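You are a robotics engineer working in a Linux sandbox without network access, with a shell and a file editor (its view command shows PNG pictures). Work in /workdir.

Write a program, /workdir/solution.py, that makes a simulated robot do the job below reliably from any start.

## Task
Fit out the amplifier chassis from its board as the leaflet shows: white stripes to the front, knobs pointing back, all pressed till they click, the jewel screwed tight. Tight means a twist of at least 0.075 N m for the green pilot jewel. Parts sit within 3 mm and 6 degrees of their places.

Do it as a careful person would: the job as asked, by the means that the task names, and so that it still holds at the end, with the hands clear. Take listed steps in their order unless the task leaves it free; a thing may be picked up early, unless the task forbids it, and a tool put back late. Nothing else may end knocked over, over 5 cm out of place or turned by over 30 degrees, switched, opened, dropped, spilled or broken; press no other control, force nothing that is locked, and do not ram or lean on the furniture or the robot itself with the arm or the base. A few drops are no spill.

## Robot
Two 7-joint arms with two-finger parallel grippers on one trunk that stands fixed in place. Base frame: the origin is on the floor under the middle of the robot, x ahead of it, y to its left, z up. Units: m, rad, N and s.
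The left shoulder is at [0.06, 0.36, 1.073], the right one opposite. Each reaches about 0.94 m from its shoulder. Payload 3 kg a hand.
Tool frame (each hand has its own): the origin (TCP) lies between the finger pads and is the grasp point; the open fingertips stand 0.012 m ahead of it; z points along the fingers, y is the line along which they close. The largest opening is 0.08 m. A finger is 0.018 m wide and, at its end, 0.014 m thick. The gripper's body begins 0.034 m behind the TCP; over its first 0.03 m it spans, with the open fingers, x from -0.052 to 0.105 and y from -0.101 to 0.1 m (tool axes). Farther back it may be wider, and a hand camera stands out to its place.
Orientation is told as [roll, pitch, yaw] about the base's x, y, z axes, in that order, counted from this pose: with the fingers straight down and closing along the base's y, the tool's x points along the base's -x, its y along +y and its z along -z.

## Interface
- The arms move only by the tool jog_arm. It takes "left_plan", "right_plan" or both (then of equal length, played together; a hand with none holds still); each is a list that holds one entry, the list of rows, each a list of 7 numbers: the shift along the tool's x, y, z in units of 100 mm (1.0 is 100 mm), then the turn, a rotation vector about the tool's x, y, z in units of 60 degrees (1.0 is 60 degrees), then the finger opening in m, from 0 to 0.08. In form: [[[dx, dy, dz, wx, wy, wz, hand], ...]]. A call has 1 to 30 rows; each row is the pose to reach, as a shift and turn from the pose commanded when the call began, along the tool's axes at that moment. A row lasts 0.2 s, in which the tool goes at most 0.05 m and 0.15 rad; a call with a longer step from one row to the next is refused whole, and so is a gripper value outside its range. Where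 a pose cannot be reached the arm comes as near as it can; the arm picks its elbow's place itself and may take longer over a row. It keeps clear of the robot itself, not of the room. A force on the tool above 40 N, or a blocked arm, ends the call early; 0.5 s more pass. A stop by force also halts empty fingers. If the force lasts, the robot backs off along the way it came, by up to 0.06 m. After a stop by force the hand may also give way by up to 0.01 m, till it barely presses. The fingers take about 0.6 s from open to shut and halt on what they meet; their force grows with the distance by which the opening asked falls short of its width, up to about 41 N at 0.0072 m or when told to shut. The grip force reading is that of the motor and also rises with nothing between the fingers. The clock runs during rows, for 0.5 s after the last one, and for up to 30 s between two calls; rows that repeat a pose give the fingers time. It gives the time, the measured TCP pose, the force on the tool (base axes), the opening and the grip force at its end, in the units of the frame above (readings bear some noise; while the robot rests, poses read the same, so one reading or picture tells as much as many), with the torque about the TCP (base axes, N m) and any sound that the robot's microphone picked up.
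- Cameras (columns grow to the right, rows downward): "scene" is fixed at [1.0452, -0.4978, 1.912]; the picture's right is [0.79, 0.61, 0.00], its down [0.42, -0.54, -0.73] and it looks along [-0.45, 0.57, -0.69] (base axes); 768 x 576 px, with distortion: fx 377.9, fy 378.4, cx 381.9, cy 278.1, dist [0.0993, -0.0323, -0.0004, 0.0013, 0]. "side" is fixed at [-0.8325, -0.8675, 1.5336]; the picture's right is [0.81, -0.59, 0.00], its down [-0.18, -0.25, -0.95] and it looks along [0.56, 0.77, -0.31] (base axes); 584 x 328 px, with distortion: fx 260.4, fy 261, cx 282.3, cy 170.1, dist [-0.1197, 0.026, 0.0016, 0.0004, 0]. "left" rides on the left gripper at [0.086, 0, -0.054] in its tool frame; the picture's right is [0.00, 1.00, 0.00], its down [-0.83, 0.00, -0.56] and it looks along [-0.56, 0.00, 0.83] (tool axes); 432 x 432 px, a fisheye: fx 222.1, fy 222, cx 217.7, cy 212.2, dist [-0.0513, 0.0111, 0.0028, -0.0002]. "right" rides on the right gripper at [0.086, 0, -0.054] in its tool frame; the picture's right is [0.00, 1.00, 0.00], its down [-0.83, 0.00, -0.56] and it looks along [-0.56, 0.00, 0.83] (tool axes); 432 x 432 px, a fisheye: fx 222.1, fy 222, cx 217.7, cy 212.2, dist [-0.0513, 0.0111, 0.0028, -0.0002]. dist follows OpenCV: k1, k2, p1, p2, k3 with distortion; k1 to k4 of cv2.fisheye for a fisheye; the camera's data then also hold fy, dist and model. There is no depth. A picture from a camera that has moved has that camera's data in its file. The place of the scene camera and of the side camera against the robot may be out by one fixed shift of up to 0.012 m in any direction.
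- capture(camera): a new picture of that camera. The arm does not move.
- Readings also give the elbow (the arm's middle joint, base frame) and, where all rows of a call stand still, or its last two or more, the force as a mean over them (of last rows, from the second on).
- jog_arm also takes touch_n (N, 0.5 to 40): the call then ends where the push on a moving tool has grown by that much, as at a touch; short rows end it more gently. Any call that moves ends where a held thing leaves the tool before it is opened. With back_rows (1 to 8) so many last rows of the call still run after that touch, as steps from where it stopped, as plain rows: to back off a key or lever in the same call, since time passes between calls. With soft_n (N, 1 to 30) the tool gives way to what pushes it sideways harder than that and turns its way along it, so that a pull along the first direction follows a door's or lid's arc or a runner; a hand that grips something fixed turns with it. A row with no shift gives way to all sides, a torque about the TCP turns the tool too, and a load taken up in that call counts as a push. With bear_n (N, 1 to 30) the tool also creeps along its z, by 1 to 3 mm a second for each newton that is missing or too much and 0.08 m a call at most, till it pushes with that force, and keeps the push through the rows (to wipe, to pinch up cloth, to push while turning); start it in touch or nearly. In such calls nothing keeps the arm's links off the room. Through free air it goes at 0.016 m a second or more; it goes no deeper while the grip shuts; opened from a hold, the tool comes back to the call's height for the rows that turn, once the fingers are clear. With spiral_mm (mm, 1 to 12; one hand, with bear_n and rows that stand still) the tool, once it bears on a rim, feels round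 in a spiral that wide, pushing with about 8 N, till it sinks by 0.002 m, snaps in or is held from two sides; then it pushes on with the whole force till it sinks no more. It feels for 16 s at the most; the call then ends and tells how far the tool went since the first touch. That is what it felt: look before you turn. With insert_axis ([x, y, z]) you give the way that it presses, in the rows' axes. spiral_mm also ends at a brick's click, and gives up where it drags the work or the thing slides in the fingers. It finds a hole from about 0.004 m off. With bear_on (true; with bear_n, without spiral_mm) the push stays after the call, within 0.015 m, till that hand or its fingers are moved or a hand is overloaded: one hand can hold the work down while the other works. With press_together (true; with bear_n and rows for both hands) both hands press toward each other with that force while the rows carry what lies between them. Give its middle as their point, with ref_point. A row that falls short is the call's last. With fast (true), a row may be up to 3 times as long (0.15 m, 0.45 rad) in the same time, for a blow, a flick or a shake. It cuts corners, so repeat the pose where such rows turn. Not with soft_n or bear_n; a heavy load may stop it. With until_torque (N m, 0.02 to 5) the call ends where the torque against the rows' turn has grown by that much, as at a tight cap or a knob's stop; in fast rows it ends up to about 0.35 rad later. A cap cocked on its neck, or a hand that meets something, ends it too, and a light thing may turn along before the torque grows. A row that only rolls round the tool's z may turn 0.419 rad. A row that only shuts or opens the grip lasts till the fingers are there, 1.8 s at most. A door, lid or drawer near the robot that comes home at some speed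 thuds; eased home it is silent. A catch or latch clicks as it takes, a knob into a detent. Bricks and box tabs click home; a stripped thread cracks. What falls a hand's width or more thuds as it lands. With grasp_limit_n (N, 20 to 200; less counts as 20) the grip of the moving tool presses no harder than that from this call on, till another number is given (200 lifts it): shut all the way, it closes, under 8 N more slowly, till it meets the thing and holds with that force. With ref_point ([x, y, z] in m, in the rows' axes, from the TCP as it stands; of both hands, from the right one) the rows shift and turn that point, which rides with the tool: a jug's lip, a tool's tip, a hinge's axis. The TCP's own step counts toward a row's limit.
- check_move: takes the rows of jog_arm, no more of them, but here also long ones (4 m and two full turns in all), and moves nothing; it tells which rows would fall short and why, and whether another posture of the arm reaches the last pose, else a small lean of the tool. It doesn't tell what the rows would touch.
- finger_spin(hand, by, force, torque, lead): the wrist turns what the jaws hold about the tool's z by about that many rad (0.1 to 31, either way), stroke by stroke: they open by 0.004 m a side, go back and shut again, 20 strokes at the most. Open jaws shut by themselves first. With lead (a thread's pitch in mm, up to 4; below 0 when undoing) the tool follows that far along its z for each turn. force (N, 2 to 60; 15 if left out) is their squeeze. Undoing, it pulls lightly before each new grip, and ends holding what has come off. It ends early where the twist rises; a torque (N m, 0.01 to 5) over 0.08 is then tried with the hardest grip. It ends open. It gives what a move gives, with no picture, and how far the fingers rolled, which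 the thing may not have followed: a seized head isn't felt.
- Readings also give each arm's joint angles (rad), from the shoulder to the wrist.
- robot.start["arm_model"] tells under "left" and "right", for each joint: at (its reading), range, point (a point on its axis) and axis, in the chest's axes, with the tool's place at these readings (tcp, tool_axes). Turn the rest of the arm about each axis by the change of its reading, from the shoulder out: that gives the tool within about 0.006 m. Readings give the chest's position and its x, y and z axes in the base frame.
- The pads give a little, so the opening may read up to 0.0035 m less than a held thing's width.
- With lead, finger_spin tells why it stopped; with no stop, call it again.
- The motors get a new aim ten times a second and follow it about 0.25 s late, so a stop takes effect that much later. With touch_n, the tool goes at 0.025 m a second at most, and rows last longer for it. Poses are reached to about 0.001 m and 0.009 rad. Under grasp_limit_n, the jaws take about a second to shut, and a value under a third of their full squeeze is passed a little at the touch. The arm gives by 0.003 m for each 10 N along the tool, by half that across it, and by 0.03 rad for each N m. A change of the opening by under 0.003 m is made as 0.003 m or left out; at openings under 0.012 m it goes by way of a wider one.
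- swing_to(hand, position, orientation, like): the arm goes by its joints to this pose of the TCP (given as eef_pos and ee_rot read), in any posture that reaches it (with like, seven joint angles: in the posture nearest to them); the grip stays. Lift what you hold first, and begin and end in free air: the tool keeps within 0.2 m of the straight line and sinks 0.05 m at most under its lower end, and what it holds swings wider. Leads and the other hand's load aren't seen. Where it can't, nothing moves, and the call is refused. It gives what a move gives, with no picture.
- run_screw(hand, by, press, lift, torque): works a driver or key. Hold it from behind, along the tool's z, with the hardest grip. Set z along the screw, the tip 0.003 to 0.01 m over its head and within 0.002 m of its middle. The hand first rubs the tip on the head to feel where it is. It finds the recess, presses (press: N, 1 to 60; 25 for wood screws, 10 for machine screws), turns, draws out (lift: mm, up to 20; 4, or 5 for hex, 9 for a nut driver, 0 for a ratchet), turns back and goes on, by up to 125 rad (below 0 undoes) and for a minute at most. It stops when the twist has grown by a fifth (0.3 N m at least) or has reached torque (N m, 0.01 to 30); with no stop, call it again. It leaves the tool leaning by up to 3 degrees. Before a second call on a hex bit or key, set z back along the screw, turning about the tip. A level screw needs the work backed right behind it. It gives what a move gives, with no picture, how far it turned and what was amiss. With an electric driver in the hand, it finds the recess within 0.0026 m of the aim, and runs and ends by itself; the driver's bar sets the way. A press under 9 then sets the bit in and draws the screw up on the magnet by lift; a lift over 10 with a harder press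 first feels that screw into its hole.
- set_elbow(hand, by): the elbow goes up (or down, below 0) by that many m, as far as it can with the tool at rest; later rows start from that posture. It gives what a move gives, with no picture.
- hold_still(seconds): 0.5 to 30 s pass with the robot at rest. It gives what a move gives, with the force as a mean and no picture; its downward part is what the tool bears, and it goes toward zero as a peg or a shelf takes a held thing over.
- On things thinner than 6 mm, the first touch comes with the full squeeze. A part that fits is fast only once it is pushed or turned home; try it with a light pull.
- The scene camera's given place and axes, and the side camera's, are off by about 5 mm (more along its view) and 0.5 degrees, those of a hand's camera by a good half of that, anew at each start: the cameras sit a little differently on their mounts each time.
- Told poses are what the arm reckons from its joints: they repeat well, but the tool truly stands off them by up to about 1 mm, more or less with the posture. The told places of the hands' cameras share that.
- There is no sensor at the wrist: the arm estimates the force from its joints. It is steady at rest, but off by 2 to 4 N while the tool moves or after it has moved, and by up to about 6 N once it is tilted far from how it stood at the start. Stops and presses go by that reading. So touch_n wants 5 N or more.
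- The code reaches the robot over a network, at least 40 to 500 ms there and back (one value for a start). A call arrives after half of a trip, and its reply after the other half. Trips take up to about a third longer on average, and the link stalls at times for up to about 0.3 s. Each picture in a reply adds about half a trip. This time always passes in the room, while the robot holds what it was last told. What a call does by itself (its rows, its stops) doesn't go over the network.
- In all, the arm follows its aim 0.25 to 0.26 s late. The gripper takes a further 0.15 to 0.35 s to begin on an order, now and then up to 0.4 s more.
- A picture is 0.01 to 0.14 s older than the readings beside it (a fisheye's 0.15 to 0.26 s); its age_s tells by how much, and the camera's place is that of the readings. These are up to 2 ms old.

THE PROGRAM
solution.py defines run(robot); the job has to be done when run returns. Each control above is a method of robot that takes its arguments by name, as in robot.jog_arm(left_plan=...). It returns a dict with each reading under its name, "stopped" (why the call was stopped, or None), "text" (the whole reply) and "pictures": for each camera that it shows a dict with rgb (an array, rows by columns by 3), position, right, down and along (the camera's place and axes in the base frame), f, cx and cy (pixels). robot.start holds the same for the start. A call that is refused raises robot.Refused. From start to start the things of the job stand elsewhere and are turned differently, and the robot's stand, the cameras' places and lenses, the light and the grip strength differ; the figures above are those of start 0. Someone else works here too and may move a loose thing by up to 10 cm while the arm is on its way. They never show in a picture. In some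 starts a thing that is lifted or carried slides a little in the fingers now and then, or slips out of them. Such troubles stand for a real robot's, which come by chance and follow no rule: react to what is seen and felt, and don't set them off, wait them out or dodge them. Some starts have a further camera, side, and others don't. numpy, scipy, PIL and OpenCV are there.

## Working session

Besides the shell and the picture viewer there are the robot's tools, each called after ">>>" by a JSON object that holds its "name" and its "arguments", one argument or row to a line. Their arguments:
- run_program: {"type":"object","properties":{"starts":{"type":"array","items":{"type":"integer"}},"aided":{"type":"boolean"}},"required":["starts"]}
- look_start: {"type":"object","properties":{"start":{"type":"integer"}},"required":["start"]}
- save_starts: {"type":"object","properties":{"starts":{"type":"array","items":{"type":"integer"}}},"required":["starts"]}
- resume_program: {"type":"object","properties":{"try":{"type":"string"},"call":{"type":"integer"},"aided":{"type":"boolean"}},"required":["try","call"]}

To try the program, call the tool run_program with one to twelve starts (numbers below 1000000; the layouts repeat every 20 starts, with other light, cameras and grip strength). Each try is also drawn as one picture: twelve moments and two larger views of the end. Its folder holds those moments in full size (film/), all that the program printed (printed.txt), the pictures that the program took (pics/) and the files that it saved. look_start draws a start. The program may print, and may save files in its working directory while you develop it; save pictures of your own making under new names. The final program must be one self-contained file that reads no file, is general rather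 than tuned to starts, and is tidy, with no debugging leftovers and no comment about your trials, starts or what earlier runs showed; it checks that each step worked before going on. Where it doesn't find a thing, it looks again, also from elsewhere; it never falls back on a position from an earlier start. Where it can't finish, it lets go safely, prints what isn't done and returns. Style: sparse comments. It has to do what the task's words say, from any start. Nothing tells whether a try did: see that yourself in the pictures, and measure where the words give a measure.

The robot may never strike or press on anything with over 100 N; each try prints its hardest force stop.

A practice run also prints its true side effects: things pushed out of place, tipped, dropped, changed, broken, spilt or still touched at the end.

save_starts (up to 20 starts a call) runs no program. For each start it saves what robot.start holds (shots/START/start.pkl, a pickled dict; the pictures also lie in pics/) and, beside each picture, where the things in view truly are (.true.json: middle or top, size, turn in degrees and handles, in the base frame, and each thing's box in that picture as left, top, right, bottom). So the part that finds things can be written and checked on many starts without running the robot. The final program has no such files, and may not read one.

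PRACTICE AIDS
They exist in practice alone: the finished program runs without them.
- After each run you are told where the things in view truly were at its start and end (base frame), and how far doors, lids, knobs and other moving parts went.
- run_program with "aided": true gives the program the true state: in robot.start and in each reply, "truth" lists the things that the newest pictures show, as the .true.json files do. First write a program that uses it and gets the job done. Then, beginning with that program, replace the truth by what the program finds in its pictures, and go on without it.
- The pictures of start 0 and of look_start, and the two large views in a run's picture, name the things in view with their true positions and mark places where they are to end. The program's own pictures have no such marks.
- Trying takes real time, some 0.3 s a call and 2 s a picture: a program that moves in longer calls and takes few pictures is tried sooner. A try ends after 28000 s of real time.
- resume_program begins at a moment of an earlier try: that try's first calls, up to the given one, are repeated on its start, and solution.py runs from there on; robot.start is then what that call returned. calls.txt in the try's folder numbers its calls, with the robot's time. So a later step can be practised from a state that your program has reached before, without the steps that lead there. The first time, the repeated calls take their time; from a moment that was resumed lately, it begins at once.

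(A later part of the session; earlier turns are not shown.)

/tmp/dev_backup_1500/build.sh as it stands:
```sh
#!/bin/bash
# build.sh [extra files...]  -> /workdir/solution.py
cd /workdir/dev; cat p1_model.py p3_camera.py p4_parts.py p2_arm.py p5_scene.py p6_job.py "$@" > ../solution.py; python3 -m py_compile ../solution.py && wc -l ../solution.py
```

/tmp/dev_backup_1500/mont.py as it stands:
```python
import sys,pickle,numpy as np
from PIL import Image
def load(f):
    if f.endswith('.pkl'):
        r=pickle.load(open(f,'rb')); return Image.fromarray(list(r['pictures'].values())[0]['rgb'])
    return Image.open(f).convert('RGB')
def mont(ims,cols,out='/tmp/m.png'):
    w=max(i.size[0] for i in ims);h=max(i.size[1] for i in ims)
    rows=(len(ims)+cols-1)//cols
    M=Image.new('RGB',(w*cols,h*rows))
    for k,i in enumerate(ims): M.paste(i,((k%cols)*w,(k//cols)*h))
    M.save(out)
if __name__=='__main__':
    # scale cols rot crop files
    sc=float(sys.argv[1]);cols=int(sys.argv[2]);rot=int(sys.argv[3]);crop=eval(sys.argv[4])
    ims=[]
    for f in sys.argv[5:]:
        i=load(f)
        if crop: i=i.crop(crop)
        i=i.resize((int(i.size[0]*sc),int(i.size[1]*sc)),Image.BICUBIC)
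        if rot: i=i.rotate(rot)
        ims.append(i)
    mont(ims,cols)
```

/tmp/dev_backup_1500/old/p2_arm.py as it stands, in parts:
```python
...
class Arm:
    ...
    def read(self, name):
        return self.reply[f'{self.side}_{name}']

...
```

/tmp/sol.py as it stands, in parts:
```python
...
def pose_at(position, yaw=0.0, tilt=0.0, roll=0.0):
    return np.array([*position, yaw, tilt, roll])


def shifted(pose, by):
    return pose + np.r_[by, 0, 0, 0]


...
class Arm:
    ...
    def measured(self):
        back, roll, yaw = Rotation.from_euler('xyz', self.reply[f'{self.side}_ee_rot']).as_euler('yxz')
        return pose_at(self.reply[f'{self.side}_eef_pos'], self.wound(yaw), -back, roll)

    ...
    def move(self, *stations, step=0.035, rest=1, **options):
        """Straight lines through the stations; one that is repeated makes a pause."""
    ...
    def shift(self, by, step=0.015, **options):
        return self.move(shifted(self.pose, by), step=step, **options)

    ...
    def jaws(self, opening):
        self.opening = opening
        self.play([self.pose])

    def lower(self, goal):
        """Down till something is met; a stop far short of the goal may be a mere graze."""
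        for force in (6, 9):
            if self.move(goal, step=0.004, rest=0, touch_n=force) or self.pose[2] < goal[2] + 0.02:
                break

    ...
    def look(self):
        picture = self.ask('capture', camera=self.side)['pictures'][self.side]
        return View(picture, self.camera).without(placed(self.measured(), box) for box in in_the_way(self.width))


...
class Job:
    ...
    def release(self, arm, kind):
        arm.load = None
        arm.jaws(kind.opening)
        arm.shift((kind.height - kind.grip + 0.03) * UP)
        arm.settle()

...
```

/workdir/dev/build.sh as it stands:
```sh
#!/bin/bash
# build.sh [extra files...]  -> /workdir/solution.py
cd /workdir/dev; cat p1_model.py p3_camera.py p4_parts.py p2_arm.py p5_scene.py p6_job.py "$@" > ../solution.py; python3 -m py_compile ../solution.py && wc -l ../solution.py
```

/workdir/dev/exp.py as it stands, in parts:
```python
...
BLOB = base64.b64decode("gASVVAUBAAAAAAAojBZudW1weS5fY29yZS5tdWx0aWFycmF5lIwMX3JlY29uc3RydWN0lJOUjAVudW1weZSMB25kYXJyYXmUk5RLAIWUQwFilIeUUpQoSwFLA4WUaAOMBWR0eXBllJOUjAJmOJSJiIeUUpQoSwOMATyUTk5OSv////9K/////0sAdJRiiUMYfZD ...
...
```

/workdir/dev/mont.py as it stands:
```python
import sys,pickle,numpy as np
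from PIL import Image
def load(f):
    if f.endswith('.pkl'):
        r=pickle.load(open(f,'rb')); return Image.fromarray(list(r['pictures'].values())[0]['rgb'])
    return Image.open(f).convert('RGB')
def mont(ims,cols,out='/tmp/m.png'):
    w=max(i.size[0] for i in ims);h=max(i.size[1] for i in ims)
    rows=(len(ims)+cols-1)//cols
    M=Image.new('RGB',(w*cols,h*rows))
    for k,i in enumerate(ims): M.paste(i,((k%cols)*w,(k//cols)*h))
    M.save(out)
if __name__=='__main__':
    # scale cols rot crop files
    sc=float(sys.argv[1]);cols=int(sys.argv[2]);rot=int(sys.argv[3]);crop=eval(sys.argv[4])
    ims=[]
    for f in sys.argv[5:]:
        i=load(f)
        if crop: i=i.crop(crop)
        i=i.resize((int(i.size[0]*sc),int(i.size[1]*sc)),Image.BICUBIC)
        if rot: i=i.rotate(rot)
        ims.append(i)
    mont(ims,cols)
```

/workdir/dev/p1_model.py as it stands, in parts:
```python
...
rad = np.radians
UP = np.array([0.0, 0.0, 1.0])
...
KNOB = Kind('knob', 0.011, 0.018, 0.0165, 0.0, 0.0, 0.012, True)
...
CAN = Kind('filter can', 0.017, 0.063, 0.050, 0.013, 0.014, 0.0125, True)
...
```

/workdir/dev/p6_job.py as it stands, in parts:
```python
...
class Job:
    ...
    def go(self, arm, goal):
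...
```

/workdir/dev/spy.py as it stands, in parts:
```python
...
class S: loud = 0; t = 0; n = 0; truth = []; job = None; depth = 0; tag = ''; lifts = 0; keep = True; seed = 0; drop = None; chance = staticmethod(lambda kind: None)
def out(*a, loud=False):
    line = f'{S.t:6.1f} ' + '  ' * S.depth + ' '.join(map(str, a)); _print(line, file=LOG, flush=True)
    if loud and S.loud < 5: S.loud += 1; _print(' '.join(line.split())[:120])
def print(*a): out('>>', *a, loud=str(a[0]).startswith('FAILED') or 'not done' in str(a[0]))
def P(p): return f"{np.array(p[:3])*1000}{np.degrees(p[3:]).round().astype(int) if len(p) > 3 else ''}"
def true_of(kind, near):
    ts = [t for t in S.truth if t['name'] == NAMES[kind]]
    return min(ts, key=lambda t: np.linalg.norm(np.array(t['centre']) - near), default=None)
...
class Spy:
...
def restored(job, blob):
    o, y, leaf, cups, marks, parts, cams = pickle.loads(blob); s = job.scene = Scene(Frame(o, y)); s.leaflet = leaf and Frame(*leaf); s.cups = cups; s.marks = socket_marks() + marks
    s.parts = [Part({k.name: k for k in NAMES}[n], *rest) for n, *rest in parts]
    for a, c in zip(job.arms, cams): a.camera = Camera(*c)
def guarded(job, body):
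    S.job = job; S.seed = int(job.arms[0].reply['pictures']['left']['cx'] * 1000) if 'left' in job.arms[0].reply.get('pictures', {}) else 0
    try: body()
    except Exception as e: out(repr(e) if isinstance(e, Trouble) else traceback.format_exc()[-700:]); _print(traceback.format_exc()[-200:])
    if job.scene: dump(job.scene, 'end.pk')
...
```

```bash
cd /workdir/dev; for s in 26 27 28 29 30 31; do echo "== $s"; W=150 ./lg 027_start$s | grep -E 'DROP|slipped|FAILED|pick_fallen|>> [^f]|make_room|hand_over' | awk '{k=$0; sub(/^[0-9.]+ /,"",k); sub(/#[0-9]+ \([0-9]+s\)/,"",k); if(!(k in seen)){print; seen[k]=1}}' | head -24; done; echo; echo real slips; for s in $(seq 20 31); do ./lg 027_start$s | grep -E 'DROP|slipped' | awk -v s=$s '/DROP/{t=$1} /slipped/{if($1-t>6)print s,$0}'; done
```

```text
== 26
353.3 DROP at [686.1 257.7 993.1] None
357.3 >> the knob slipped out of the fingers; trying again
469.2 DROP at [ 782.1 261.9 1060.3] None
472.8 >> the power valve slipped out of the fingers; trying again
482.8 pick_fallen !! power valve [764.9 257.6 909.6] [-1.0, -0.0, -0.0]
482.8 make_room 
482.8 >> FAILED there is no room to take the fallen power valve
561.2 DROP at [ 768.1 -98.8 1024.1] None
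565.2 >> the preamp valve slipped out of the fingers; trying again
586.6 >> the grip missed the preamp valve; trying again
601.8 >> things round the preamp valve have moved; trying again
853.9 >> FAILED too many tries failed
== 27
336.1 DROP at [684.8 258.6 993.1] None
339.9 >> the knob slipped out of the fingers; trying again
443.7 DROP at [ 780.5 262.2 1059.4] None
447.1 >> the power valve slipped out of the fingers; trying again
455.4 pick_fallen !! power valve [775.2 255. 907.1] [-1.0, -0.0, -0.0]
455.4 make_room 
455.4 >> FAILED there is no room to take the fallen power valve
531.1 DROP at [ 768.4 -99.3 1024.1] None
534.9 >> the preamp valve slipped out of the fingers; trying again
== 28
354.2 DROP at [683.9 258.1 994.2] thud
358.4 >> the knob slipped out of the fingers; trying again
476.6 >> the left arm was stopped on its way; trying again
497.3 >> FAILED the left arm was stopped on its way
508.0 DROP at [ 749.1 241.5 1035. ] None
511.2 >> the rectifier slipped out of the fingers; trying again
522.1 pick_fallen !! rectifier [725.9 283.2 912. ] [-1.0, -0.0, -0.0]
539.9 hand_over left tilt -90 grip 34.0 off 6.0 err [1.1 0.5 1.8] truth yaw -9 tilt 94
566.0 hand_over #43 (0s) right tilt 90 grip 5.0 off 0.0 err [ 1.4 0.9 -0.4] truth yaw 148 tilt 4
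566.0 hand_over right tilt 90 grip 5.0 off 0.0 err [ 1.4 0.9 -0.4] truth yaw 148 tilt 4
588.7 hand_over #45 (1s) left tilt 15 grip 50.0 off 0.0 err [-0.4 1.7 0.2] truth yaw 148 tilt 4
684.7 DROP at [ 747.6 267.2 1034.2] None
688.9 >> the filter can slipped out of the fingers; trying again
699.9 pick_fallen !! filter can [742.6 282.3 920.9] [-0.11, -0.76, 0.64]
717.3 hand_over left tilt 68 grip 40.3 off 5.5 err [-1.5 -0.9 3.2] truth yaw 25 tilt 48
742.8 hand_over #63 (1s) right tilt 90 grip 9.0 off 0.0 err [0.8 4.3 7.1] truth yaw 0 tilt 7
742.8 hand_over right tilt 90 grip 9.0 off 0.0 err [0.8 5.3 7.1] truth yaw 0 tilt 7
767.4 hand_over #65 (1s) left tilt 15 grip 50.0 off 0.0 err [-0.4 3.4 7.1] truth yaw 0 tilt 7
1187.3 DROP at [ 749.5 -227.1 1068.3] thud
1190.9 >> the shield slipped out of the fingers; trying again
1244.4 pick_fallen !! shield [ 761. -237.1 908.7] [0.75, -0.66, -0.01]
1256.3 hand_over right tilt 90 grip 51.9 off 9.0 err [-0.4 -1. -1. ] truth yaw -42 tilt 90
1284.2 hand_over #130 (1s) left tilt 90 grip 25.0 off 0.0 err [-0.1 0.7 -0. ] truth yaw 129 tilt 1
1284.2 hand_over left tilt 90 grip 25.0 off 0.0 err [-0.1 0.7 -0. ] truth yaw 129 tilt 1
== 29
344.1 DROP at [686.1 258.5 993.4] None
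347.9 >> the knob slipped out of the fingers; trying again
456.5 DROP at [ 781.8 262.5 1059.7] None
460.1 >> the power valve slipped out of the fingers; trying again
470.8 pick_fallen !! power valve [782.8 254.6 912.5] [-1.0, -0.0, 0.0]
470.8 make_room 
470.8 >> FAILED there is no room to take the fallen power valve
549.3 DROP at [ 768.4 -98.7 1025.2] None
553.3 >> the preamp valve slipped out of the fingers; trying again
== 30
303.6 >> things round the knob have moved; trying again
341.5 >> FAILED there is no way to move the knob
354.0 DROP at [ 758.6 253.2 1075.4] None
358.0 >> the power valve slipped out of the fingers; trying again
438.0 pick_fallen !! power valve [733.6 260.3 910.7] [-0.94, 0.33, -0.02]
449.3 hand_over left tilt -81 grip 66.5 off 3.0 err [-0.2 0.6 -0.7] truth yaw -23 tilt 91
475.9 hand_over #40 (0s) right tilt 90 grip 37.0 off 0.0 err [-0.2 -0.2 1.2] truth yaw 164 tilt 0
475.9 hand_over right tilt 90 grip 37.0 off 0.0 err [-0.2 -0.2 1.2] truth yaw 164 tilt 0
500.4 hand_over #42 (1s) left tilt 15 grip 70.0 off 0.0 err [0.3 1.2 1.3] truth yaw 164 tilt 0
573.1 DROP at [ 825. 291.2 1075.1] thud
677.5 DROP at [ 748.4 267.7 1035.4] None
681.4 >> the filter can slipped out of the fingers; trying again
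689.4 pick_fallen !! filter can [720.4 318.2 911. ] [-0.96, -0.29, -0.0]
707.6 hand_over left tilt -90 grip 30.0 off 3.0 err [-0.3 -0.1 -1.1] truth yaw 17 tilt 90
731.8 hand_over #67 (0s) right tilt 90 grip 3.0 off 0.0 err [-1.1 0.3 0.7] truth yaw 14 tilt 1
731.8 hand_over right tilt 90 grip 3.0 off 0.0 err [-1.1 0.3 0.7] truth yaw 14 tilt 1
754.4 hand_over #69 (1s) left tilt 15 grip 50.0 off 0.0 err [ 1.1 -0.1 2.3] truth yaw 13 tilt 0
805.1 >> things round the filter can have moved; trying again
1009.3 >> the shield slipped out of the fingers; trying again
1062.3 >> FAILED the shield does not click home
1110.2 pick_fallen !! shield [698.8 215.1 958.4] [0.04, -0.99, 0.1]
1127.6 >> the grip missed the shield; trying again
1171.4 pick_fallen !! shield [700.9 216.7 954.7] [0.0, -0.99, 0.17]
1236.7 pick_fallen !! shield [701.4 217.5 955.2] [-0.0, -0.99, 0.15]
== 31
333.1 DROP at [685. 257.9 993.4] None
336.9 >> the knob slipped out of the fingers; trying again
355.0 >> the hand met something on its way to the knob; trying again
486.4 DROP at [ 780.3 262.5 1059.9] thud
489.8 >> the power valve slipped out of the fingers; trying again
497.2 pick_fallen !! power valve [777.5 259.1 909.2] [-1.0, -0.0, -0.0]
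497.2 make_room 
497.2 >> FAILED there is no room to take the fallen power valve
596.7 DROP at [ 766.7 -99.3 1024. ] None
600.6 >> the preamp valve slipped out of the fingers; trying again

real slips
25 697.3 >> the power valve slipped out of the fingers; trying again
25 1245.8 >> the shield slipped out of the fingers; trying again
28 971.9 >> the filter can slipped out of the fingers; trying again
30 1009.3 >> the shield slipped out of the fingers; trying again
```

```bash
cd /workdir/dev; W=175 ./lg 027_start23 583 660; echo; W=175 ./lg 027_start26 563 625; echo;  W=175 ./lg 027_start30 290 345
```

```text
585.3 >> the preamp valve slipped out of the fingers; trying again
593.5 check #51 (0s) strayed [('preamp valve', 'err [ 7.6 17.5 57.6] truth yaw -27 tilt 91')]
593.5 search ['preamp valve']
593.5 found preamp valve [727.9 -49.4 953. ] [0.0, 0.0, 1.0] err [-32.1 66.6 18.5] truth yaw -27 tilt 91
593.5 search #51 (0s) missing []
593.5 seek #51 (1s) FALLEN [('powerval', [732, 261, 911], 91, -99), ('preamval', [760, -116, 953], 91, -117)]
593.5 plan #51 (0s) preamp valve [727.9 -49.4 953. ] left take/put/tilt/turn [ 0. 30. 5. 30.] rest None mark 0 0.00
604.5 take preamp valve #52 [726.3 -50.7 985. ][0 5 0] err [-33.7 65.3 18.5] truth yaw -27 tilt 91
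612.4 >> the grip missed the preamp valve; trying again
627.8 check #55 (0s) strayed [('preamp valve', 'err [-33.7 65.3 18.5] truth yaw -27 tilt 91')]
627.8 search ['preamp valve']
627.8 found preamp valve [785. 47.3 953. ] [0.0, 0.0, 1.0] err [ 25. 163.3 18.5] truth yaw -27 tilt 91
627.8 search #55 (0s) missing []
627.8 seek #55 (1s) FALLEN [('powerval', [732, 261, 911], 91, -99), ('preamval', [760, -116, 953], 91, -117)]
627.8 plan #55 (0s) preamp valve [785. 47.3 953. ] right take/put/tilt/turn [70. 85. 30. 15.] rest None mark 0 0.00
632.4 >> things round the preamp valve have moved; trying again
653.4 check #59 (0s) strayed [('preamp valve', 'err [ 25.5 163.4 18.5] truth yaw -27 tilt 91')]
653.4 search ['preamp valve']
653.4 found preamp valve [726.7 -40.1 953. ] [0.0, 0.0, 1.0] err [-33.3 75.9 18.5] truth yaw -27 tilt 91
653.4 search #59 (1s) missing []
653.4 seek #59 (1s) FALLEN [('powerval', [732, 261, 911], 91, -99), ('preamval', [760, -116, 953], 91, -117)]
653.4 plan #59 (0s) preamp valve [726.7 -40.1 953. ] left take/put/tilt/turn [ 0. 30. 5. 30.] rest None mark 0 0.00
657.8 take preamp valve #60 [725.9 -39.5 985. ][0 5 0] err [-34.1 76.5 18.5] truth yaw -27 tilt 91

565.2 >> the preamp valve slipped out of the fingers; trying again
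575.1 check #51 (0s) strayed [('preamp valve', 'err [-35.8 98. 105.5] truth yaw -89 tilt 91')]
575.1 search ['preamp valve']
575.1 found preamp valve [728.7 -87.4 953.2] [0.0, 0.0, 1.0] err [-75.3 109.6 66.7] truth yaw -89 tilt 91
575.1 search #51 (0s) missing []
575.1 seek #51 (1s) FALLEN [('powerval', [726, 257, 911], 92, -93), ('preamval', [804, -197, 905], 91, -179)]
575.1 plan #51 (0s) preamp valve [728.7 -87.4 953.2] right take/put/tilt/turn [ 0. 30. 5. 30.] rest None mark 0 0.00
579.2 take preamp valve #52 [728.7 -86. 985.2][0 5 0] err [-75.3 111. 66.7] truth yaw -89 tilt 91
586.6 >> the grip missed the preamp valve; trying again
596.7 check #55 (0s) strayed [('preamp valve', 'err [-75.3 111. 66.7] truth yaw -89 tilt 91')]
596.7 search ['preamp valve']
596.7 found preamp valve [731.5 -64.5 953.2] [0.0, 0.0, 1.0] err [-72.5 132.5 66.7] truth yaw -89 tilt 91
596.7 search #55 (0s) missing []
596.7 seek #55 (1s) FALLEN [('powerval', [726, 257, 911], 92, -93), ('preamval', [804, -197, 905], 91, -179)]
596.7 plan #55 (0s) preamp valve [731.5 -64.5 953.2] right take/put/tilt/turn [ 0. 30. 5. 30.] rest None mark 0 0.00
601.8 >> things round the preamp valve have moved; trying again
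613.4 check #59 (0s) strayed [('preamp valve', 'err [-72.6 132.8 66.7] truth yaw -89 tilt 91')]
613.4 search ['preamp valve']
613.4 found preamp valve [730.8 -59.8 953.2] [0.0, 0.0, 1.0] err [-73.2 137.2 66.7] truth yaw -89 tilt 91
613.4 search #59 (0s) missing []
613.4 seek #59 (1s) FALLEN [('powerval', [726, 257, 911], 92, -93), ('preamval', [804, -197, 905], 91, -179)]
613.4 plan #59 (0s) preamp valve [730.8 -59.8 953.2] right take/put/tilt/turn [ 0. 30. 5. 30.] rest None mark 0 0.00
617.4 take preamp valve #60 [729. -59.7 985.2][0 5 0] err [-75. 137.3 66.7] truth yaw -89 tilt 91
624.6 >> the grip missed the preamp valve; trying again

297.1 . l {'by': 0.5, 'force': 25, 'torque': 0.13} [697. 159.6 962.1] [0.0, 0.1, -0.5] 0.0321 fingers rolled: 0.035 strokes: 2 stopped: the twist at the wrist rose to the torq
299.4 confirm #19 (0s) jewel err [0.9 0.5 0.1] truth yaw -41 tilt 0
299.4 >> fitted jewel
299.4 plan #19 (0s) knob [680.6 289.8 895.6] left take/put/tilt/turn [-21. -60. 20. -0.] rest None mark 39 0.67
303.6 check #20 (0s) strayed [('knob', 'err [-51.4 -40.2 0.6] truth yaw 46 tilt 0')]
303.6 >> things round the knob have moved; trying again
315.7 check #23 (0s) strayed [('knob', 'err [-51.4 -40.2 0.6] truth yaw 46 tilt 0')]
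315.7 search ['knob']
315.7 found knob [732.1 331. 895.6] [0.0, 0.0, 1.0] err [0.1 1. 0.6] truth yaw 46 tilt 0
315.7 search #23 (0s) missing []
315.7 plan #23 (1s) knob [732.1 331. 895.6] NONE mark 43 0.41
315.7 plan #23 (0s) knob [681.1 365.3 895.6] left take/put/tilt/turn [-5. 20. 15. -0.] rest None mark -25 0.65
321.4 take knob #24 [681.1 365.2 912.1][-5 15 0] err [1.1 0.2 0.6] truth yaw -25 tilt 0 est -24.3 w 0.90
331.8 inspect #25 (0s) tilt 15.0 grip 16.5 err [1.1 0.6 1. ] truth yaw -1 tilt 0
333.2 bring #25 (0s) home [697.2 0.5 962.1][19 15 0] chassis [765.4 50.2 943.6] -0.23 truth [764.5 50. 943. ] 0.0
335.3 . l {'touch_n': 6} [697.9 0.1 963.8] [0.7, -0.4, 0.3] 0.0207 T
339.0 . l {'touch_n': 30} [698.2 0. 962.2] [-1.3, 0.0, 0.8] 0.0207 heard: snap T
341.5 confirm #26 (0s) knob err [0.2 0.5 0.6] truth yaw -1 tilt 0
341.5 >> fitted knob
341.5 plan #26 (1s) knob [732.1 331. 895.6] NONE mark 43 0.41
341.5 >> FAILED there is no way to move the knob
341.5 plan #26 (0s) power valve [825.2 290.1 909.6] left take/put/tilt/turn [-59. -75. 20. -0.] rest None mark 16 0.85
```

```bash
cd /workdir/dev; W=175 ./lg 027_start24 335 385; echo; W=175 ./lg 027_start28 440 500; echo;  W=175 ./lg 027_start30 990 1130
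```

```text
335.9 >> the knob slipped out of the fingers; trying again
343.9 check #26 (0s) strayed [('knob', 'err [-0.8 -2.4 82. ] truth yaw -19 tilt 0')]
343.9 search ['knob']
343.9 found knob [685.4 260.8 895.1] [0.0, 0.0, 1.0] err [-0.6 -0.2 0.1] truth yaw -19 tilt 0
343.9 search #26 (0s) missing []
343.9 plan #26 (1s) knob [685.4 260.8 895.1] left take/put/tilt/turn [-34. -15. 5. -0.] rest None mark -19 0.58
347.6 take knob #27 [685.3 261.2 911.6][-34 5 0] err [-0.7 0.2 0.1] truth yaw -19 tilt 0 est -19.4 w 0.89
348.7 . l {} [685.7 261. 954.2] [-1.4, 1.2, 3.4] 0.0347 : the force on the tool passed its limit at 40 !!
349.8 . l {'touch_n': 7} [685.6 261.1 954.3] [0.4, 1.7, 1.1] 0.0347 T
350.8 . l {} [686.5 262.1 953.8] [-2.8, 1.1, 5.2] 0.0347 : the force on the tool passed its limit at 48 !!
350.8 >> the hand met something on its way to the knob; trying again
359.8 check #30 (0s) strayed [('knob', 'err [-0.7 0.2 0.1] truth yaw -19 tilt 0')]
359.8 search ['knob']
359.8 found knob [685.2 260.6 895.1] [0.0, 0.0, 1.0] err [-0.8 -0.4 0.1] truth yaw -19 tilt 0
359.8 search #30 (0s) missing []
359.8 plan #30 (1s) knob [685.2 260.6 895.1] left take/put/tilt/turn [-34. -15. 5. -0.] rest None mark -19 0.58
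367.2 take knob #31 [685. 261.1 911.6][-34 5 0] err [-1. 0.1 0.1] truth yaw -19 tilt 0 est -19.3 w 0.89
368.5 . l {} [686.5 262.3 952. ] [0.2, 0.9, 0.1] 0.0351 : the force on the tool passed its limit at 47 !!
370.2 . l {'touch_n': 7} [686.9 262.5 935.4] [-2.0, 0.9, 0.6] 0.0351 T
371.2 >> the hand met something on its way to the knob; trying again
381.5 check #34 (0s) strayed [('knob', 'err [-0. 0.1 0.1] truth yaw -19 tilt 0')]
381.5 search ['knob']
381.5 found knob [684.9 260.2 895.1] [0.0, 0.0, 1.0] err [-0.1 -0.8 0.1] truth yaw -19 tilt 0
381.5 search #34 (0s) missing []
381.5 plan #34 (1s) knob [684.9 260.2 895.1] left take/put/tilt/turn [-35. -15. 5. -0.] rest None mark -20 0.58

447.2 set_down 
450.8 inspect #34 (0s) tilt -0.0 grip 70.0 err [ 0.2 -0.1 0.6] truth yaw -46 tilt 0
452.4 bring #34 (0s) home [824.9 289.5 979.6][65 0 0] chassis [764.2 49.3 943.6] 0.09
454.8 . l {'touch_n': 6} [825.3 290. 979.4] [-2.2, 0.9, -0.2] 0.0293 T
469.2 plan #37 (1s) power valve [825.3 290. 909.6] left take/put/tilt/turn [-98. -55. 20. 0.] rest None mark -43 0.73
472.9 . l {} [ 823.7 289.6 1109.3] [-0.8, 0.3, -0.7] 0.0448 left hand out of reach, approached as far as the arm can: row 12 (row 12: t !!
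476.6 >> the left arm was stopped on its way; trying again
476.6 plan #37 (0s) power valve [825.3 290. 909.6] left take/put/tilt/turn [-98. -55. 20. 0.] rest None mark -43 0.73
479.9 . l {} [ 823. 289.8 1109.1] [-1.0, 0.5, -0.5] 0.0448 left hand out of reach, approached as far as the arm can: row 12 (row 12: t !!
482.9 >> the left arm was stopped on its way; trying again
482.9 plan #37 (0s) power valve [825.3 290. 909.6] left take/put/tilt/turn [-98. -55. 20. 0.] rest None mark -43 0.73
486.2 . l {} [ 822.9 291. 1109. ] [0.2, -1.4, 0.0] 0.0448 left hand out of reach, approached as far as the arm can: row 12 (row 12: t !!
491.1 >> the left arm was stopped on its way; trying again
491.1 plan #37 (0s) power valve [825.3 290. 909.6] left take/put/tilt/turn [-98. -55. 20. 0.] rest None mark -43 0.73
494.4 . l {} [ 822.8 289.1 1109.5] [-2.2, 0.4, 1.1] 0.0448 left hand out of reach, approached as far as the arm can: row 12 (row 12: t !!
497.3 >> FAILED the left arm was stopped on its way
497.3 plan #37 (0s) rectifier [750.4 288.9 909.6] left take/put/tilt/turn [-14. 15. 5. 0.] rest None mark -29 0.65

993.5 . r {'bear_n': 30, 'spiral_mm': 4} [746.7 24.9 997.6] [-2.9, -0.3, 1.0] 0.0274 the right tool went since the first touch: [0.0004, 0.0004, -0.0099] heard: snap : it sank
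997.3 confirm #100 (0s) shield err [-0.4 0.4 0.6] truth yaw -10 tilt 0
997.3 >> fitted shield
997.3 plan #100 (0s) shield [ 749.3 -226.8 895.6] right take/put/tilt/turn [-40. 35. 0. 75.] rest None mark 0 0.00
1001.0 take shield #101 [ 749.7 -227. 947.6][-40 0 0] err [-0.3 0. 0.6] truth yaw 0 tilt 0
1009.3 . r {} [ 749. -175.5 1067.7] [0.6, -1.6, -0.2] 0.0 heard: thud : the held thing left the tool; the commanded !!
1009.3 >> the shield slipped out of the fingers; trying again
1017.4 check #104 (0s) strayed [('shield', 'err [ 26.8 -13.8 137.7] truth yaw 224 tilt 90')]
1017.4 search ['shield']
1017.4 found shield [ 699.4 -184.1 909.8] [0.71, 0.7, -0.02] err [-0.5 -0.4 0.2] truth yaw 224 tilt 90
1017.4 search #104 (5s) missing []
1017.4 seek #104 (6s) FALLEN [('valveshi', [722, -162, 909], 90, 134)]
1017.4 plan #104 (0s) shield [ 749.3 -281.7 895.6] right take/put/tilt/turn [ 0. 35. 0. 35.] rest None mark 0 0.00
1026.2 take shield #105 [ 749.2 -281.7 947.6][0 0 0] err [-0.8 0.3 0.6] truth yaw 0 tilt 0
1036.6 inspect #106 (0s) tilt 3.1 grip 65.1 err [ 3.4 3.1 -2.8] truth yaw 35 tilt 0
1038.3 bring #106 (0s) home [ 741.5 -33. 1010.7][35 3 0] chassis [764.8 50.3 943.6] -0.23 truth [764.5 50. 943. ] 0.0
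1042.1 . r {'touch_n': 6} [ 741.8 -33. 1017.1] [0.2, -1.8, 1.4] 0.0275 T
1046.0 . r {'touch_n': 30} [ 741.9 -32.9 1015.7] [-1.7, -1.9, 3.3] 0.0275 T
1050.4 . r {'touch_n': 40} [ 743.1 -33.1 1015.7] [-1.5, -0.7, 4.8] 0.0275 : the force on the tool passed its limit at 4 !!
1054.0 press_on_top !!
1060.8 . r {'touch_n': 40} [ 747.5 -28.6 1028.2] [-1.2, -0.8, 4.4] 0.0 : the force on the tool passed its limit at 4 !!
1062.3 >> FAILED the shield does not click home
1072.4 check #109 (0s) strayed [('shield', 'err [ 27.2 -119.7 17.6] truth yaw 224 tilt 90')]
1072.4 search ['shield']
1072.4 search #109 (5s) missing ['shield']
1094.5 check #112 (0s) strayed [('shield', 'err [ 27.2 -119.7 17.6] truth yaw 224 tilt 90')]
1094.5 search ['shield']
1094.5 search #112 (5s) missing ['shield']
1110.2 check #115 (0s) strayed [('shield', 'err [ 27.2 -119.7 17.6] truth yaw 224 tilt 90')]
1110.2 search ['shield']
1110.2 found shield [698.8 215.1 958.4] [0.04, -0.99, 0.1] err [-46.9 159.2 -14.6] truth yaw -10 tilt 0
1110.2 search #115 (6s) missing []
1110.2 seek #115 (17s) FALLEN [('valveshi', [722, -162, 909], 90, 134), ('valveshi', [745, -33, 985], 5, -55)]
1110.2 pick_fallen !! shield [698.8 215.1 958.4] [0.04, -0.99, 0.1]
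1120.0 take shield #115 [698.1 163.1 971.9][-85 0 20] err [-46.9 159.2 -14.6] truth yaw -10 tilt 0
1127.6 >> the grip missed the shield; trying again
```

```bash
cd /workdir/dev; W=175 ./lg 027_start28 358 447; echo; W=175 ./lg 027_start30 500 660 | grep -v -E 'search|^[0-9.]+ \. '
```

```text
358.4 >> the knob slipped out of the fingers; trying again
366.7 check #26 (0s) strayed [('knob', 'err [ -1.3 -28. 82.7] truth yaw -21 tilt 0')]
366.7 search ['knob']
366.7 found knob [684.8 286. 895.6] [0.0, 0.0, 1.0] err [-0.2 -0. 0.6] truth yaw -21 tilt 0
366.7 search #26 (0s) missing []
366.7 plan #26 (0s) knob [684.8 286. 895.6] left take/put/tilt/turn [-20. 0. 20. 0.] rest None mark -20 0.57
370.5 take knob #27 [684. 286.4 912.1][-20 20 0] err [-1. 0.4 0.6] truth yaw -21 tilt 0 est -19.9 w 0.78
381.0 inspect #28 (0s) tilt 20.0 grip 16.5 err [-0.5 -0.3 0.6] truth yaw -9 tilt 0
382.5 bring #28 (0s) home [696.5 -60.4 962.1][ 0 20 0] chassis [764.3 49.8 943.6] 0.10 truth [764.5 50. 943. ] 0.0
384.5 . l {'touch_n': 6} [696.6 -60.4 963.5] [0.0, 0.9, -2.1] 0.0209 T
388.1 . l {'touch_n': 30} [696.6 -60.8 963.3] [0.7, 0.4, 1.6] 0.0209 T
392.3 . l {'touch_n': 40} [696.4 -60.2 962. ] [-4.9, 3.9, 3.5] 0.0209 heard: snap : the force on the tool passed its limit at 40 !!
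396.9 confirm #29 (0s) knob err [-0.5 -0.4 0.6] truth yaw -10 tilt 0
396.9 >> fitted knob
396.9 plan #29 (0s) power valve [825. 290. 909.6] left take/put/tilt/turn [-55. -70. 20. 0.] rest None mark 15 0.78
404.0 take power valve #30 [825.1 289.2 979.6][-55 20 0] err [ 0.1 -0.8 0.1] truth yaw 15 tilt 0 est 15.0 w 0.78
417.8 inspect #31 (0s) tilt 20.0 grip 70.0 err [ 0.6 -0.3 0. ] truth yaw 0 tilt 1
421.6 bring #31 (0s) home [ 814.6 89.4 1027.6][-70 20 0] chassis [764.2 49.3 943.6] 0.09 truth [764.5 50. 943. ] 0.0
423.3 . l {'touch_n': 6} [ 814.6 89. 1035.7] [-1.1, 0.1, -3.8] 0.0296 T
428.4 . l {'touch_n': 30} [ 815.5 89.1 1027. ] [-0.8, 0.0, 0.7] 0.0296 heard: snap T
431.4 confirm #32 (0s) power valve err [-0.4 -0.6 0.1] truth yaw -1 tilt 0
431.4 >> fitted power valve
431.4 plan #32 (0s) power valve [825.5 365. 909.6] left take/put/tilt/turn [ 91. 65. 0. 315.] rest [824.9 289.5 909.6] mark -19 0.59
439.9 take power valve #33 [825.2 364.9 979.6][91 0 0] err [ 0.2 -0.1 0.1] truth yaw -20 tilt 0 est -18.8 w 0.59

500.4 hand_over #42 (1s) left tilt 15 grip 70.0 off 0.0 err [0.3 1.2 1.3] truth yaw 164 tilt 0
500.4 stow 
500.4 set_down 
512.5 inspect #43 (0s) tilt 15.0 grip 70.0 err [0.1 0.1 1.6] truth yaw 204 tilt 0
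514.0 bring #43 (0s) home [825. 290.2 979.6][-50 15 0] chassis [765.2 50.3 943.6] -0.22
528.0 plan #46 (1s) power valve [824.9 290.8 909.6] left take/put/tilt/turn [-65. 100. 0. 345.] rest [825. 290.2 909.6] mark 0 0.00
532.9 take power valve #47 [824.8 291.3 979.6][-65 0 0] err [-0.2 0.3 0.1] truth yaw 204 tilt 0 est 0.0 w 0.00
539.9 set_down 
546.4 inspect #48 (0s) tilt -0.0 grip 70.0 err [-0. -0.9 0.2] truth yaw 9 tilt 1
547.9 bring #48 (0s) home [825. 290.2 979.6][100 0 0] chassis [765.2 50.3 943.6] -0.22
563.9 plan #51 (1s) power valve [825.3 290.1 909.6] left take/put/tilt/turn [-48. -55. 20. -0.] rest None mark 7 1.04
565.9 take power valve #52 [825.3 291.4 979.6][-48 20 0] err [-0.7 0.4 0.1] truth yaw 9 tilt 0 est 7.5 w 1.06
573.1 DROP at [ 825. 291.2 1075.1] thud
576.4 >> the power valve slipped out of the fingers; trying again
586.1 check #55 (0s) strayed [('power valve', 'err [-1.9 0.4 95.5] truth yaw 9 tilt 0')]
586.1 found power valve [826.5 292.2 909.6] [0.0, 0.0, 1.0] err [-0.5 1.2 0.1] truth yaw 9 tilt 0
586.1 plan #55 (0s) power valve [826.5 292.2 909.6] left take/put/tilt/turn [-46. -55. 20. -0.] rest None mark 9 0.64
591.6 take power valve #56 [826.3 292.5 979.6][-46 20 0] err [-0.7 1.5 0.1] truth yaw 9 tilt 0 est 8.8 w 0.67
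604.6 inspect #57 (0s) tilt 20.0 grip 70.0 err [-0.3 1.6 0.2] truth yaw 0 tilt 1
608.2 bring #57 (0s) home [ 815.4 20.2 1027.6][-55 20 0] chassis [765. 50.4 943.6] -0.22 truth [764.5 50. 943. ] 0.0
638.0 confirm #58 (0s) power valve err [-0.6 0.2 0.1] truth yaw 11 tilt 1
638.0 >> fitted power valve
638.0 plan #58 (0s) rectifier [750.8 289.7 909.6] left take/put/tilt/turn [-21. 10. 0. -0.] rest None mark -31 0.71
643.2 take rectifier #59 [750.9 290.1 959.6][-21 0 0] err [-0.1 0.1 0.1] truth yaw -30 tilt 0 est -31.4 w 1.58
654.9 inspect #60 (0s) tilt -0.0 grip 50.0 err [-0.1 0.1 1.3] truth yaw 1 tilt 0
656.5 bring #60 (0s) home [ 747.4 125.3 1007.6][10 0 0] chassis [765.1 50.2 943.6] -0.23 truth [764.5 50. 943. ] 0.0
```

```bash
cd /workdir/dev; W=200 ./lg 027_start30 606 640; echo; W=200 ./lg 027_start28 372 382; grep -h 'confirm #' /workdir/runs/027_start*/log.txt /workdir/runs/019*/log.txt | grep -E 'knob|power|rect|can' | sed 's/.*) //' | awk '{k=$1; for(i=1;i<=NF;i++) if($i=="yaw") print k, $(i+1)}' | sort | uniq -c | sort -k2,2 -k3,3n | awk '{printf "%s:%s(x%s) ", $2,$3,$1}'; echo; cd /workdir/runs/027_start28; python3 /workdir/dev/mont.py 2 2 180 "(106,150,326,370)" v027.pkl v028.pkl
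```

```text
608.2 bring #57 (0s) home [ 815.4 20.2 1027.6][-55 20 0] chassis [765. 50.4 943.6] -0.22 truth [764.5 50. 943. ] 0.0
609.7 . l {'touch_n': 6} [ 815.4 19.6 1039.5] [-0.5, -0.5, 0.9] 0.0309 T
612.0 . l {'touch_n': 14} [ 815.2 20.2 1039. ] [-0.3, 0.7, 0.0] 0.0309 T
629.6 . l {'bear_n': 30, 'spiral_mm': 4} [ 814.4 23.5 1030.4] [-3.0, 0.1, 6.3] 0.0294 the left tool went since the first touch: [-0.0006, 0.0034, -0.0036] 
634.2 . l {'touch_n': 30} [ 815.4 21.2 1025.3] [0.2, -1.1, 2.0] 0.0294 heard: snap T
638.0 confirm #58 (0s) power valve err [-0.6 0.2 0.1] truth yaw 11 tilt 1
638.0 >> fitted power valve
638.0 plan #58 (0s) rectifier [750.8 289.7 909.6] left take/put/tilt/turn [-21. 10. 0. -0.] rest None mark -31 0.71

381.0 inspect #28 (0s) tilt 20.0 grip 16.5 err [-0.5 -0.3 0.6] truth yaw -9 tilt 0
filter:-4(x1) filter:-2(x4) filter:-1(x4) filter:0(x3) filter:2(x1) knob:-10(x1) knob:-3(x1) knob:-2(x2) knob:-1(x4) knob:0(x11) knob:1(x2) power:-2(x3) power:-1(x6) power:1(x4) power:2(x3) power:11(x1) rectifier:-3(x1) rectifier:-2(x1) rectifier:-1(x1) rectifier:0(x7) rectifier:1(x2) 
```

View /tmp/m.png

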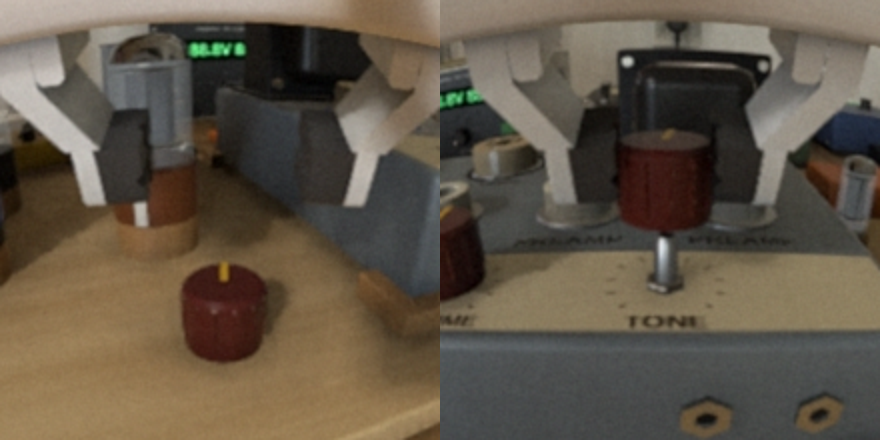

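```bash
cd /workdir/dev; cut -c1-200 exp.py | tail -25; cat > mkexp.sh <<'E'
#!/bin/bash
# mkexp.sh STATE.pk body.py : resume experiment with an embedded scene
python3 - "$1" <<'P' > /tmp/blob.py
import sys,base64,zlib
print('\n\nimport base64, zlib\nBLOB = zlib.decompress(base64.b64decode(%r))' % base64.b64encode(zlib.compress(open(sys.argv[1],'rb').read())))
P
./build.sh spy.py /tmp/blob.py "$2"
E
chmod +x mkexp.sh
cat > /tmp/e1.py <<'E'

def run(robot):
    job = Job(Spy(robot))
    def body():
        restored(job, BLOB); s = job.scene; L, R = job.arms
        R.opening = 0.0; R.shift(0.05 * UP); R.move(pose_at((0.62, -0.25, 1.13)))
        def st(k, p): L.look(); t = true_of(k, p.middle); out(k.name, t['centre'], t['yaw'] + 90, t['tilt'], 'board', [(t['centre'], t['yaw']) for t in S.truth if 'chassis' in t['name']])
        for k, yaw, tilt in ((KNOB, 0, 20), (CAN, 0, 10)):
            p = next(p for p in s.parts if p.kind is k and p.seat[1] > -0.02)
            L.opening = k.opening; pose = pose_at(p.seat + k.grip * UP, rad(yaw), rad(tilt))
            job.go(L, shifted(pose, 0.04 * UP)); st(k, p)
            L.move(pose, step=0.005, touch_n=7); L.jaws(0.0); st(k, p)
            for a in (10, 20):
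                L.move(pose + [0, 0, 0, rad(a), 0, 0], until_torque=0.3); out(P(L.measured()), L.reply['left_torque']); st(k, p)
            L.move(pose); st(k, p)
            L.shift(0.03 * UP, step=0.002, touch_n=40); out(P(L.measured()), L.reply['left_wrist_force'], L.reply.get('heard')); st(k, p)
            L.clicked = False
            L.lower(shifted(pose, -0.003 * UP)); L.shift(-0.02 * UP, step=0.0015, rest=0, touch_n=35); out('click', L.clicked); st(k, p)
            job.release(L, k); st(k, p)
    guarded(job, body)
E
./mkexp.sh /workdir/runs/019_start12/end.pk /tmp/e1.py
```

```text
import base64
BLOB = base64.b64decode("gASVVAUBAAAAAAAojBZudW1weS5fY29yZS5tdWx0aWFycmF5lIwMX3JlY29uc3RydWN0lJOUjAVudW1weZSMB25kYXJyYXmUk5RLAIWUQwFilIeUUpQoSwFLA4WUaAOMBWR0eXBllJOUjAJmOJSJiIeUUpQoSwOMATyUTk5OSv////9

def run(robot):
    job = Job(Spy(robot)); restored(job, BLOB)
    def body():
        arm = job.arms[1]; arm.opening = 0.0; job.scene.cups += [np.array([-0.015, y - 0.05, BOARD_LEVEL + PEG]) for y in (-0.172, -0.227, -0.282)]
        part = min((p for p in job.scene.parts if p.kind is SHIELD), key=lambda p: p.seat[1]); part.known = part.fitted = False
        arm.load = Load(part, np.array([0, 0, 0.052]), np.array([0, 0, -1.0]))
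        pose = arm.load.pose_for(np.array([0.785, -0.235, 0.896]), rad(0), rad(-30))
        job.travel(arm, pose); part.seat = np.array([0.75, -0.23, 0.9]); job.release(arm, SHIELD)
        job.persist(job.advance, SHIELD, np.array([*NOVALS[2], 0.002])); job.persist(job.stand_clear)
    guarded(job, body)
1677 ../solution.py
```

>>> {"name": "resume_program", "arguments": {
  "try": "019_start12",
  "call": 353,
  "aided": true
}}

```text
start 12: the program ran to its end; ended at 872 s after 41 calls; force stops 0; side effects: va shield2 is still touched; picture: runs/032_start12/film.png
truly, at the start (base frame, m): blue filter can middle [0.75, 0.365, 0.934], turned -65.0 degrees; brown-based rectifier valve middle [0.75, 0.29, 0.937], turned -120.0 degrees; tall power valve middle [0.825, 0.29, 0.947], turned -75.0 degrees; tall power valve middle [0.825, 0.365, 0.947], turned -110.0 degrees; small preamp valve middle [0.825, -0.172, 0.924], turned -90.0 degrees; small preamp valve middle [0.825, -0.227, 0.924], turned -90.0 degrees; small preamp valve middle [0.825, -0.282, 0.924], turned -90.0 degrees; valve shield middle [0.75, -0.172, 0.926], turned -90.0 degrees; valve shield middle [0.75, -0.227, 0.926], turned -90.0 degrees; valve shield middle [0.75, -0.282, 0.926], turned -90.0 degrees; oxblood pointer knob middle [0.68, 0.29, 0.904], turned -50.0 degrees; oxblood pointer knob middle [0.68, 0.365, 0.904], turned -115.0 degrees; green pilot jewel middle [0.68, -0.225, 0.903], turned -90.0 degrees; amplifier chassis middle [0.763, 0.05, 0.954], turned -90.0 degrees; amplifier kit board middle [0.755, 0.05, 0.894], turned -90.0 degrees
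truly, at the end (base frame, m): blue filter can middle [0.747, 0.195, 0.982], turned -93.0 degrees; brown-based rectifier valve middle [0.747, 0.125, 0.985], turned -90.0 degrees; tall power valve middle [0.816, 0.09, 0.995], turned -88.0 degrees; tall power valve middle [0.816, 0.02, 0.995], turned -89.0 degrees; small preamp valve middle [0.747, -0.085, 0.975], turned -91.0 degrees; valve shield middle [0.747, 0.025, 0.976], turned -102.0 degrees; valve shield middle [0.747, -0.03, 0.976], turned -11.0 degrees; valve shield middle [0.619, -0.25, 1.108], turned -90.0 degrees; oxblood pointer knob middle [0.697, 0.0, 0.954], turned -96.0 degrees; oxblood pointer knob middle [0.697, -0.06, 0.954], turned -90.0 degrees; green pilot jewel middle [0.697, 0.16, 0.955], turned -136.0 degrees; amplifier chassis middle [0.763, 0.05, 0.954], turned -90.0 degrees; amplifier kit board middle [0.755, 0.05, 0.894], turned -90.0 degrees; rechargeable cell middle [0.935, 0.19, 0.887], turned -176.0 degrees; tester bay spring contact middle [0.959, 0.35, 0.912], slid to -0.0 (shut 0.0, open 0.005); amplifier valve middle [0.94, 0.0, 0.921], turned -180.0 degrees
truly, parts that move: flux cleaner spray trigger turns from 0 (shut) to 20 (open) degrees: -0 at the start, -0 to -0 on the way, -0 at the end; power supply voltage selector turns from 0 (shut) to 270 (open) degrees: 0 at the start, 0 to 0 on the way, 0 at the end; tester bay spring contact slides from 0 (shut) to 5 (open) mm: -0 at the start, -0 to -0 on the way, -0 at the end; cell tester test button slides from 0 (shut) to 4 (open) mm: -0 at the start, -0 to -0 on the way, -0 at the end
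```

```bash
cd /workdir/dev; W=210 ./lg 032_start12
```

```text
815.5 knob [0.697, 0.0, 0.954] -3.0 0 board [([0.763, 0.05, 0.954], -90.0)]
819.8 knob [0.697, 0.0, 0.954] -3.0 0 board [([0.763, 0.05, 0.954], -90.0)]
821.6 [697.2 -0.2 962.1][10 20 0] [-0.14, 0.07, 0.22]
821.6 knob [0.697, 0.0, 0.954] 5.0 0 board [([0.763, 0.05, 0.954], -90.0)]
823.8 [697.5 -0.1 962.1][20 20 0] [-0.18, 0.09, 0.17]
823.8 knob [0.697, 0.0, 0.954] 13.0 0 board [([0.763, 0.05, 0.954], -90.0)]
825.8 knob [0.697, 0.0, 0.954] -5.0 0 board [([0.763, 0.05, 0.954], -90.0)]
830.4 . l {'touch_n': 40} [697.3 0.8 991.8] [0.7, 1.1, 1.1] 0.0211 heard: pop 
830.4 [697.3 0.8 991.8][ 0 20 0] [0.7, 1.1, 1.1] pop
830.4 knob [0.696, 0.001, 0.984] -5.0 0 board [([0.763, 0.05, 0.954], -90.0)]
833.5 . l {'touch_n': 6} [697.8 0.2 963.4] [1.2, 1.8, 3.5] 0.0211 T
837.1 . l {'touch_n': 35} [697.9 0.1 961.4] [-3.0, 4.0, 30.1] 0.0211 heard: snap 
837.1 click True
837.1 knob [0.697, 0.0, 0.954] -6.0 0 board [([0.763, 0.05, 0.954], -90.0)]
841.3 knob [0.697, 0.0, 0.954] -6.0 0 board [([0.763, 0.05, 0.954], -90.0)]
845.6 filter can [0.747, 0.195, 0.982] -2.0 0 board [([0.763, 0.05, 0.954], -90.0)]
850.1 filter can [0.747, 0.195, 0.982] -2.0 0 board [([0.763, 0.05, 0.954], -90.0)]
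851.6 . l {'until_torque': 0.3} [ 748.3 194.9 1007.3] [-1.4, 0.1, 0.8] 0.0343 : the torque grew by the amount asked; the comm 
851.6 [ 748.3 194.9 1007.3][ 1 10 0] [-0.16, 0.07, 0.74]
851.6 filter can [0.747, 0.195, 0.982] -2.0 0 board [([0.763, 0.05, 0.954], -90.0)]
853.1 . l {'until_torque': 0.3} [ 748.8 194.9 1007.4] [0.9, -0.5, 1.6] 0.0343 : the torque grew by the amount asked; the comm 
853.1 [ 748.8 194.9 1007.4][ 3 10 0] [-0.18, 0.09, 0.69]
853.1 filter can [0.747, 0.195, 0.982] -2.0 0 board [([0.763, 0.05, 0.954], -90.0)]
854.6 filter can [0.747, 0.195, 0.982] -2.0 0 board [([0.763, 0.05, 0.954], -90.0)]
859.2 . l {'touch_n': 40} [ 748.4 195.1 1037. ] [0.4, 1.7, 0.5] 0.0343 heard: pop 
859.2 [ 748.4 195.1 1037. ][-1 10 0] [0.4, 1.7, 0.5] pop
859.2 filter can [0.747, 0.196, 1.013] -3.0 0 board [([0.763, 0.05, 0.954], -90.0)]
862.5 . l {'touch_n': 6} [ 748.1 194.7 1008.7] [0.0, 1.1, 1.2] 0.0343 T
866.1 . l {'touch_n': 35} [ 748.5 194.9 1007.4] [-3.6, 3.1, 30.1] 0.0343 heard: snap 
866.1 click True
866.1 filter can [0.747, 0.195, 0.982] -3.0 0 board [([0.763, 0.05, 0.954], -90.0)]
871.5 filter can [0.747, 0.195, 0.982] -3.0 0 board [([0.763, 0.05, 0.954], -90.0)]
```

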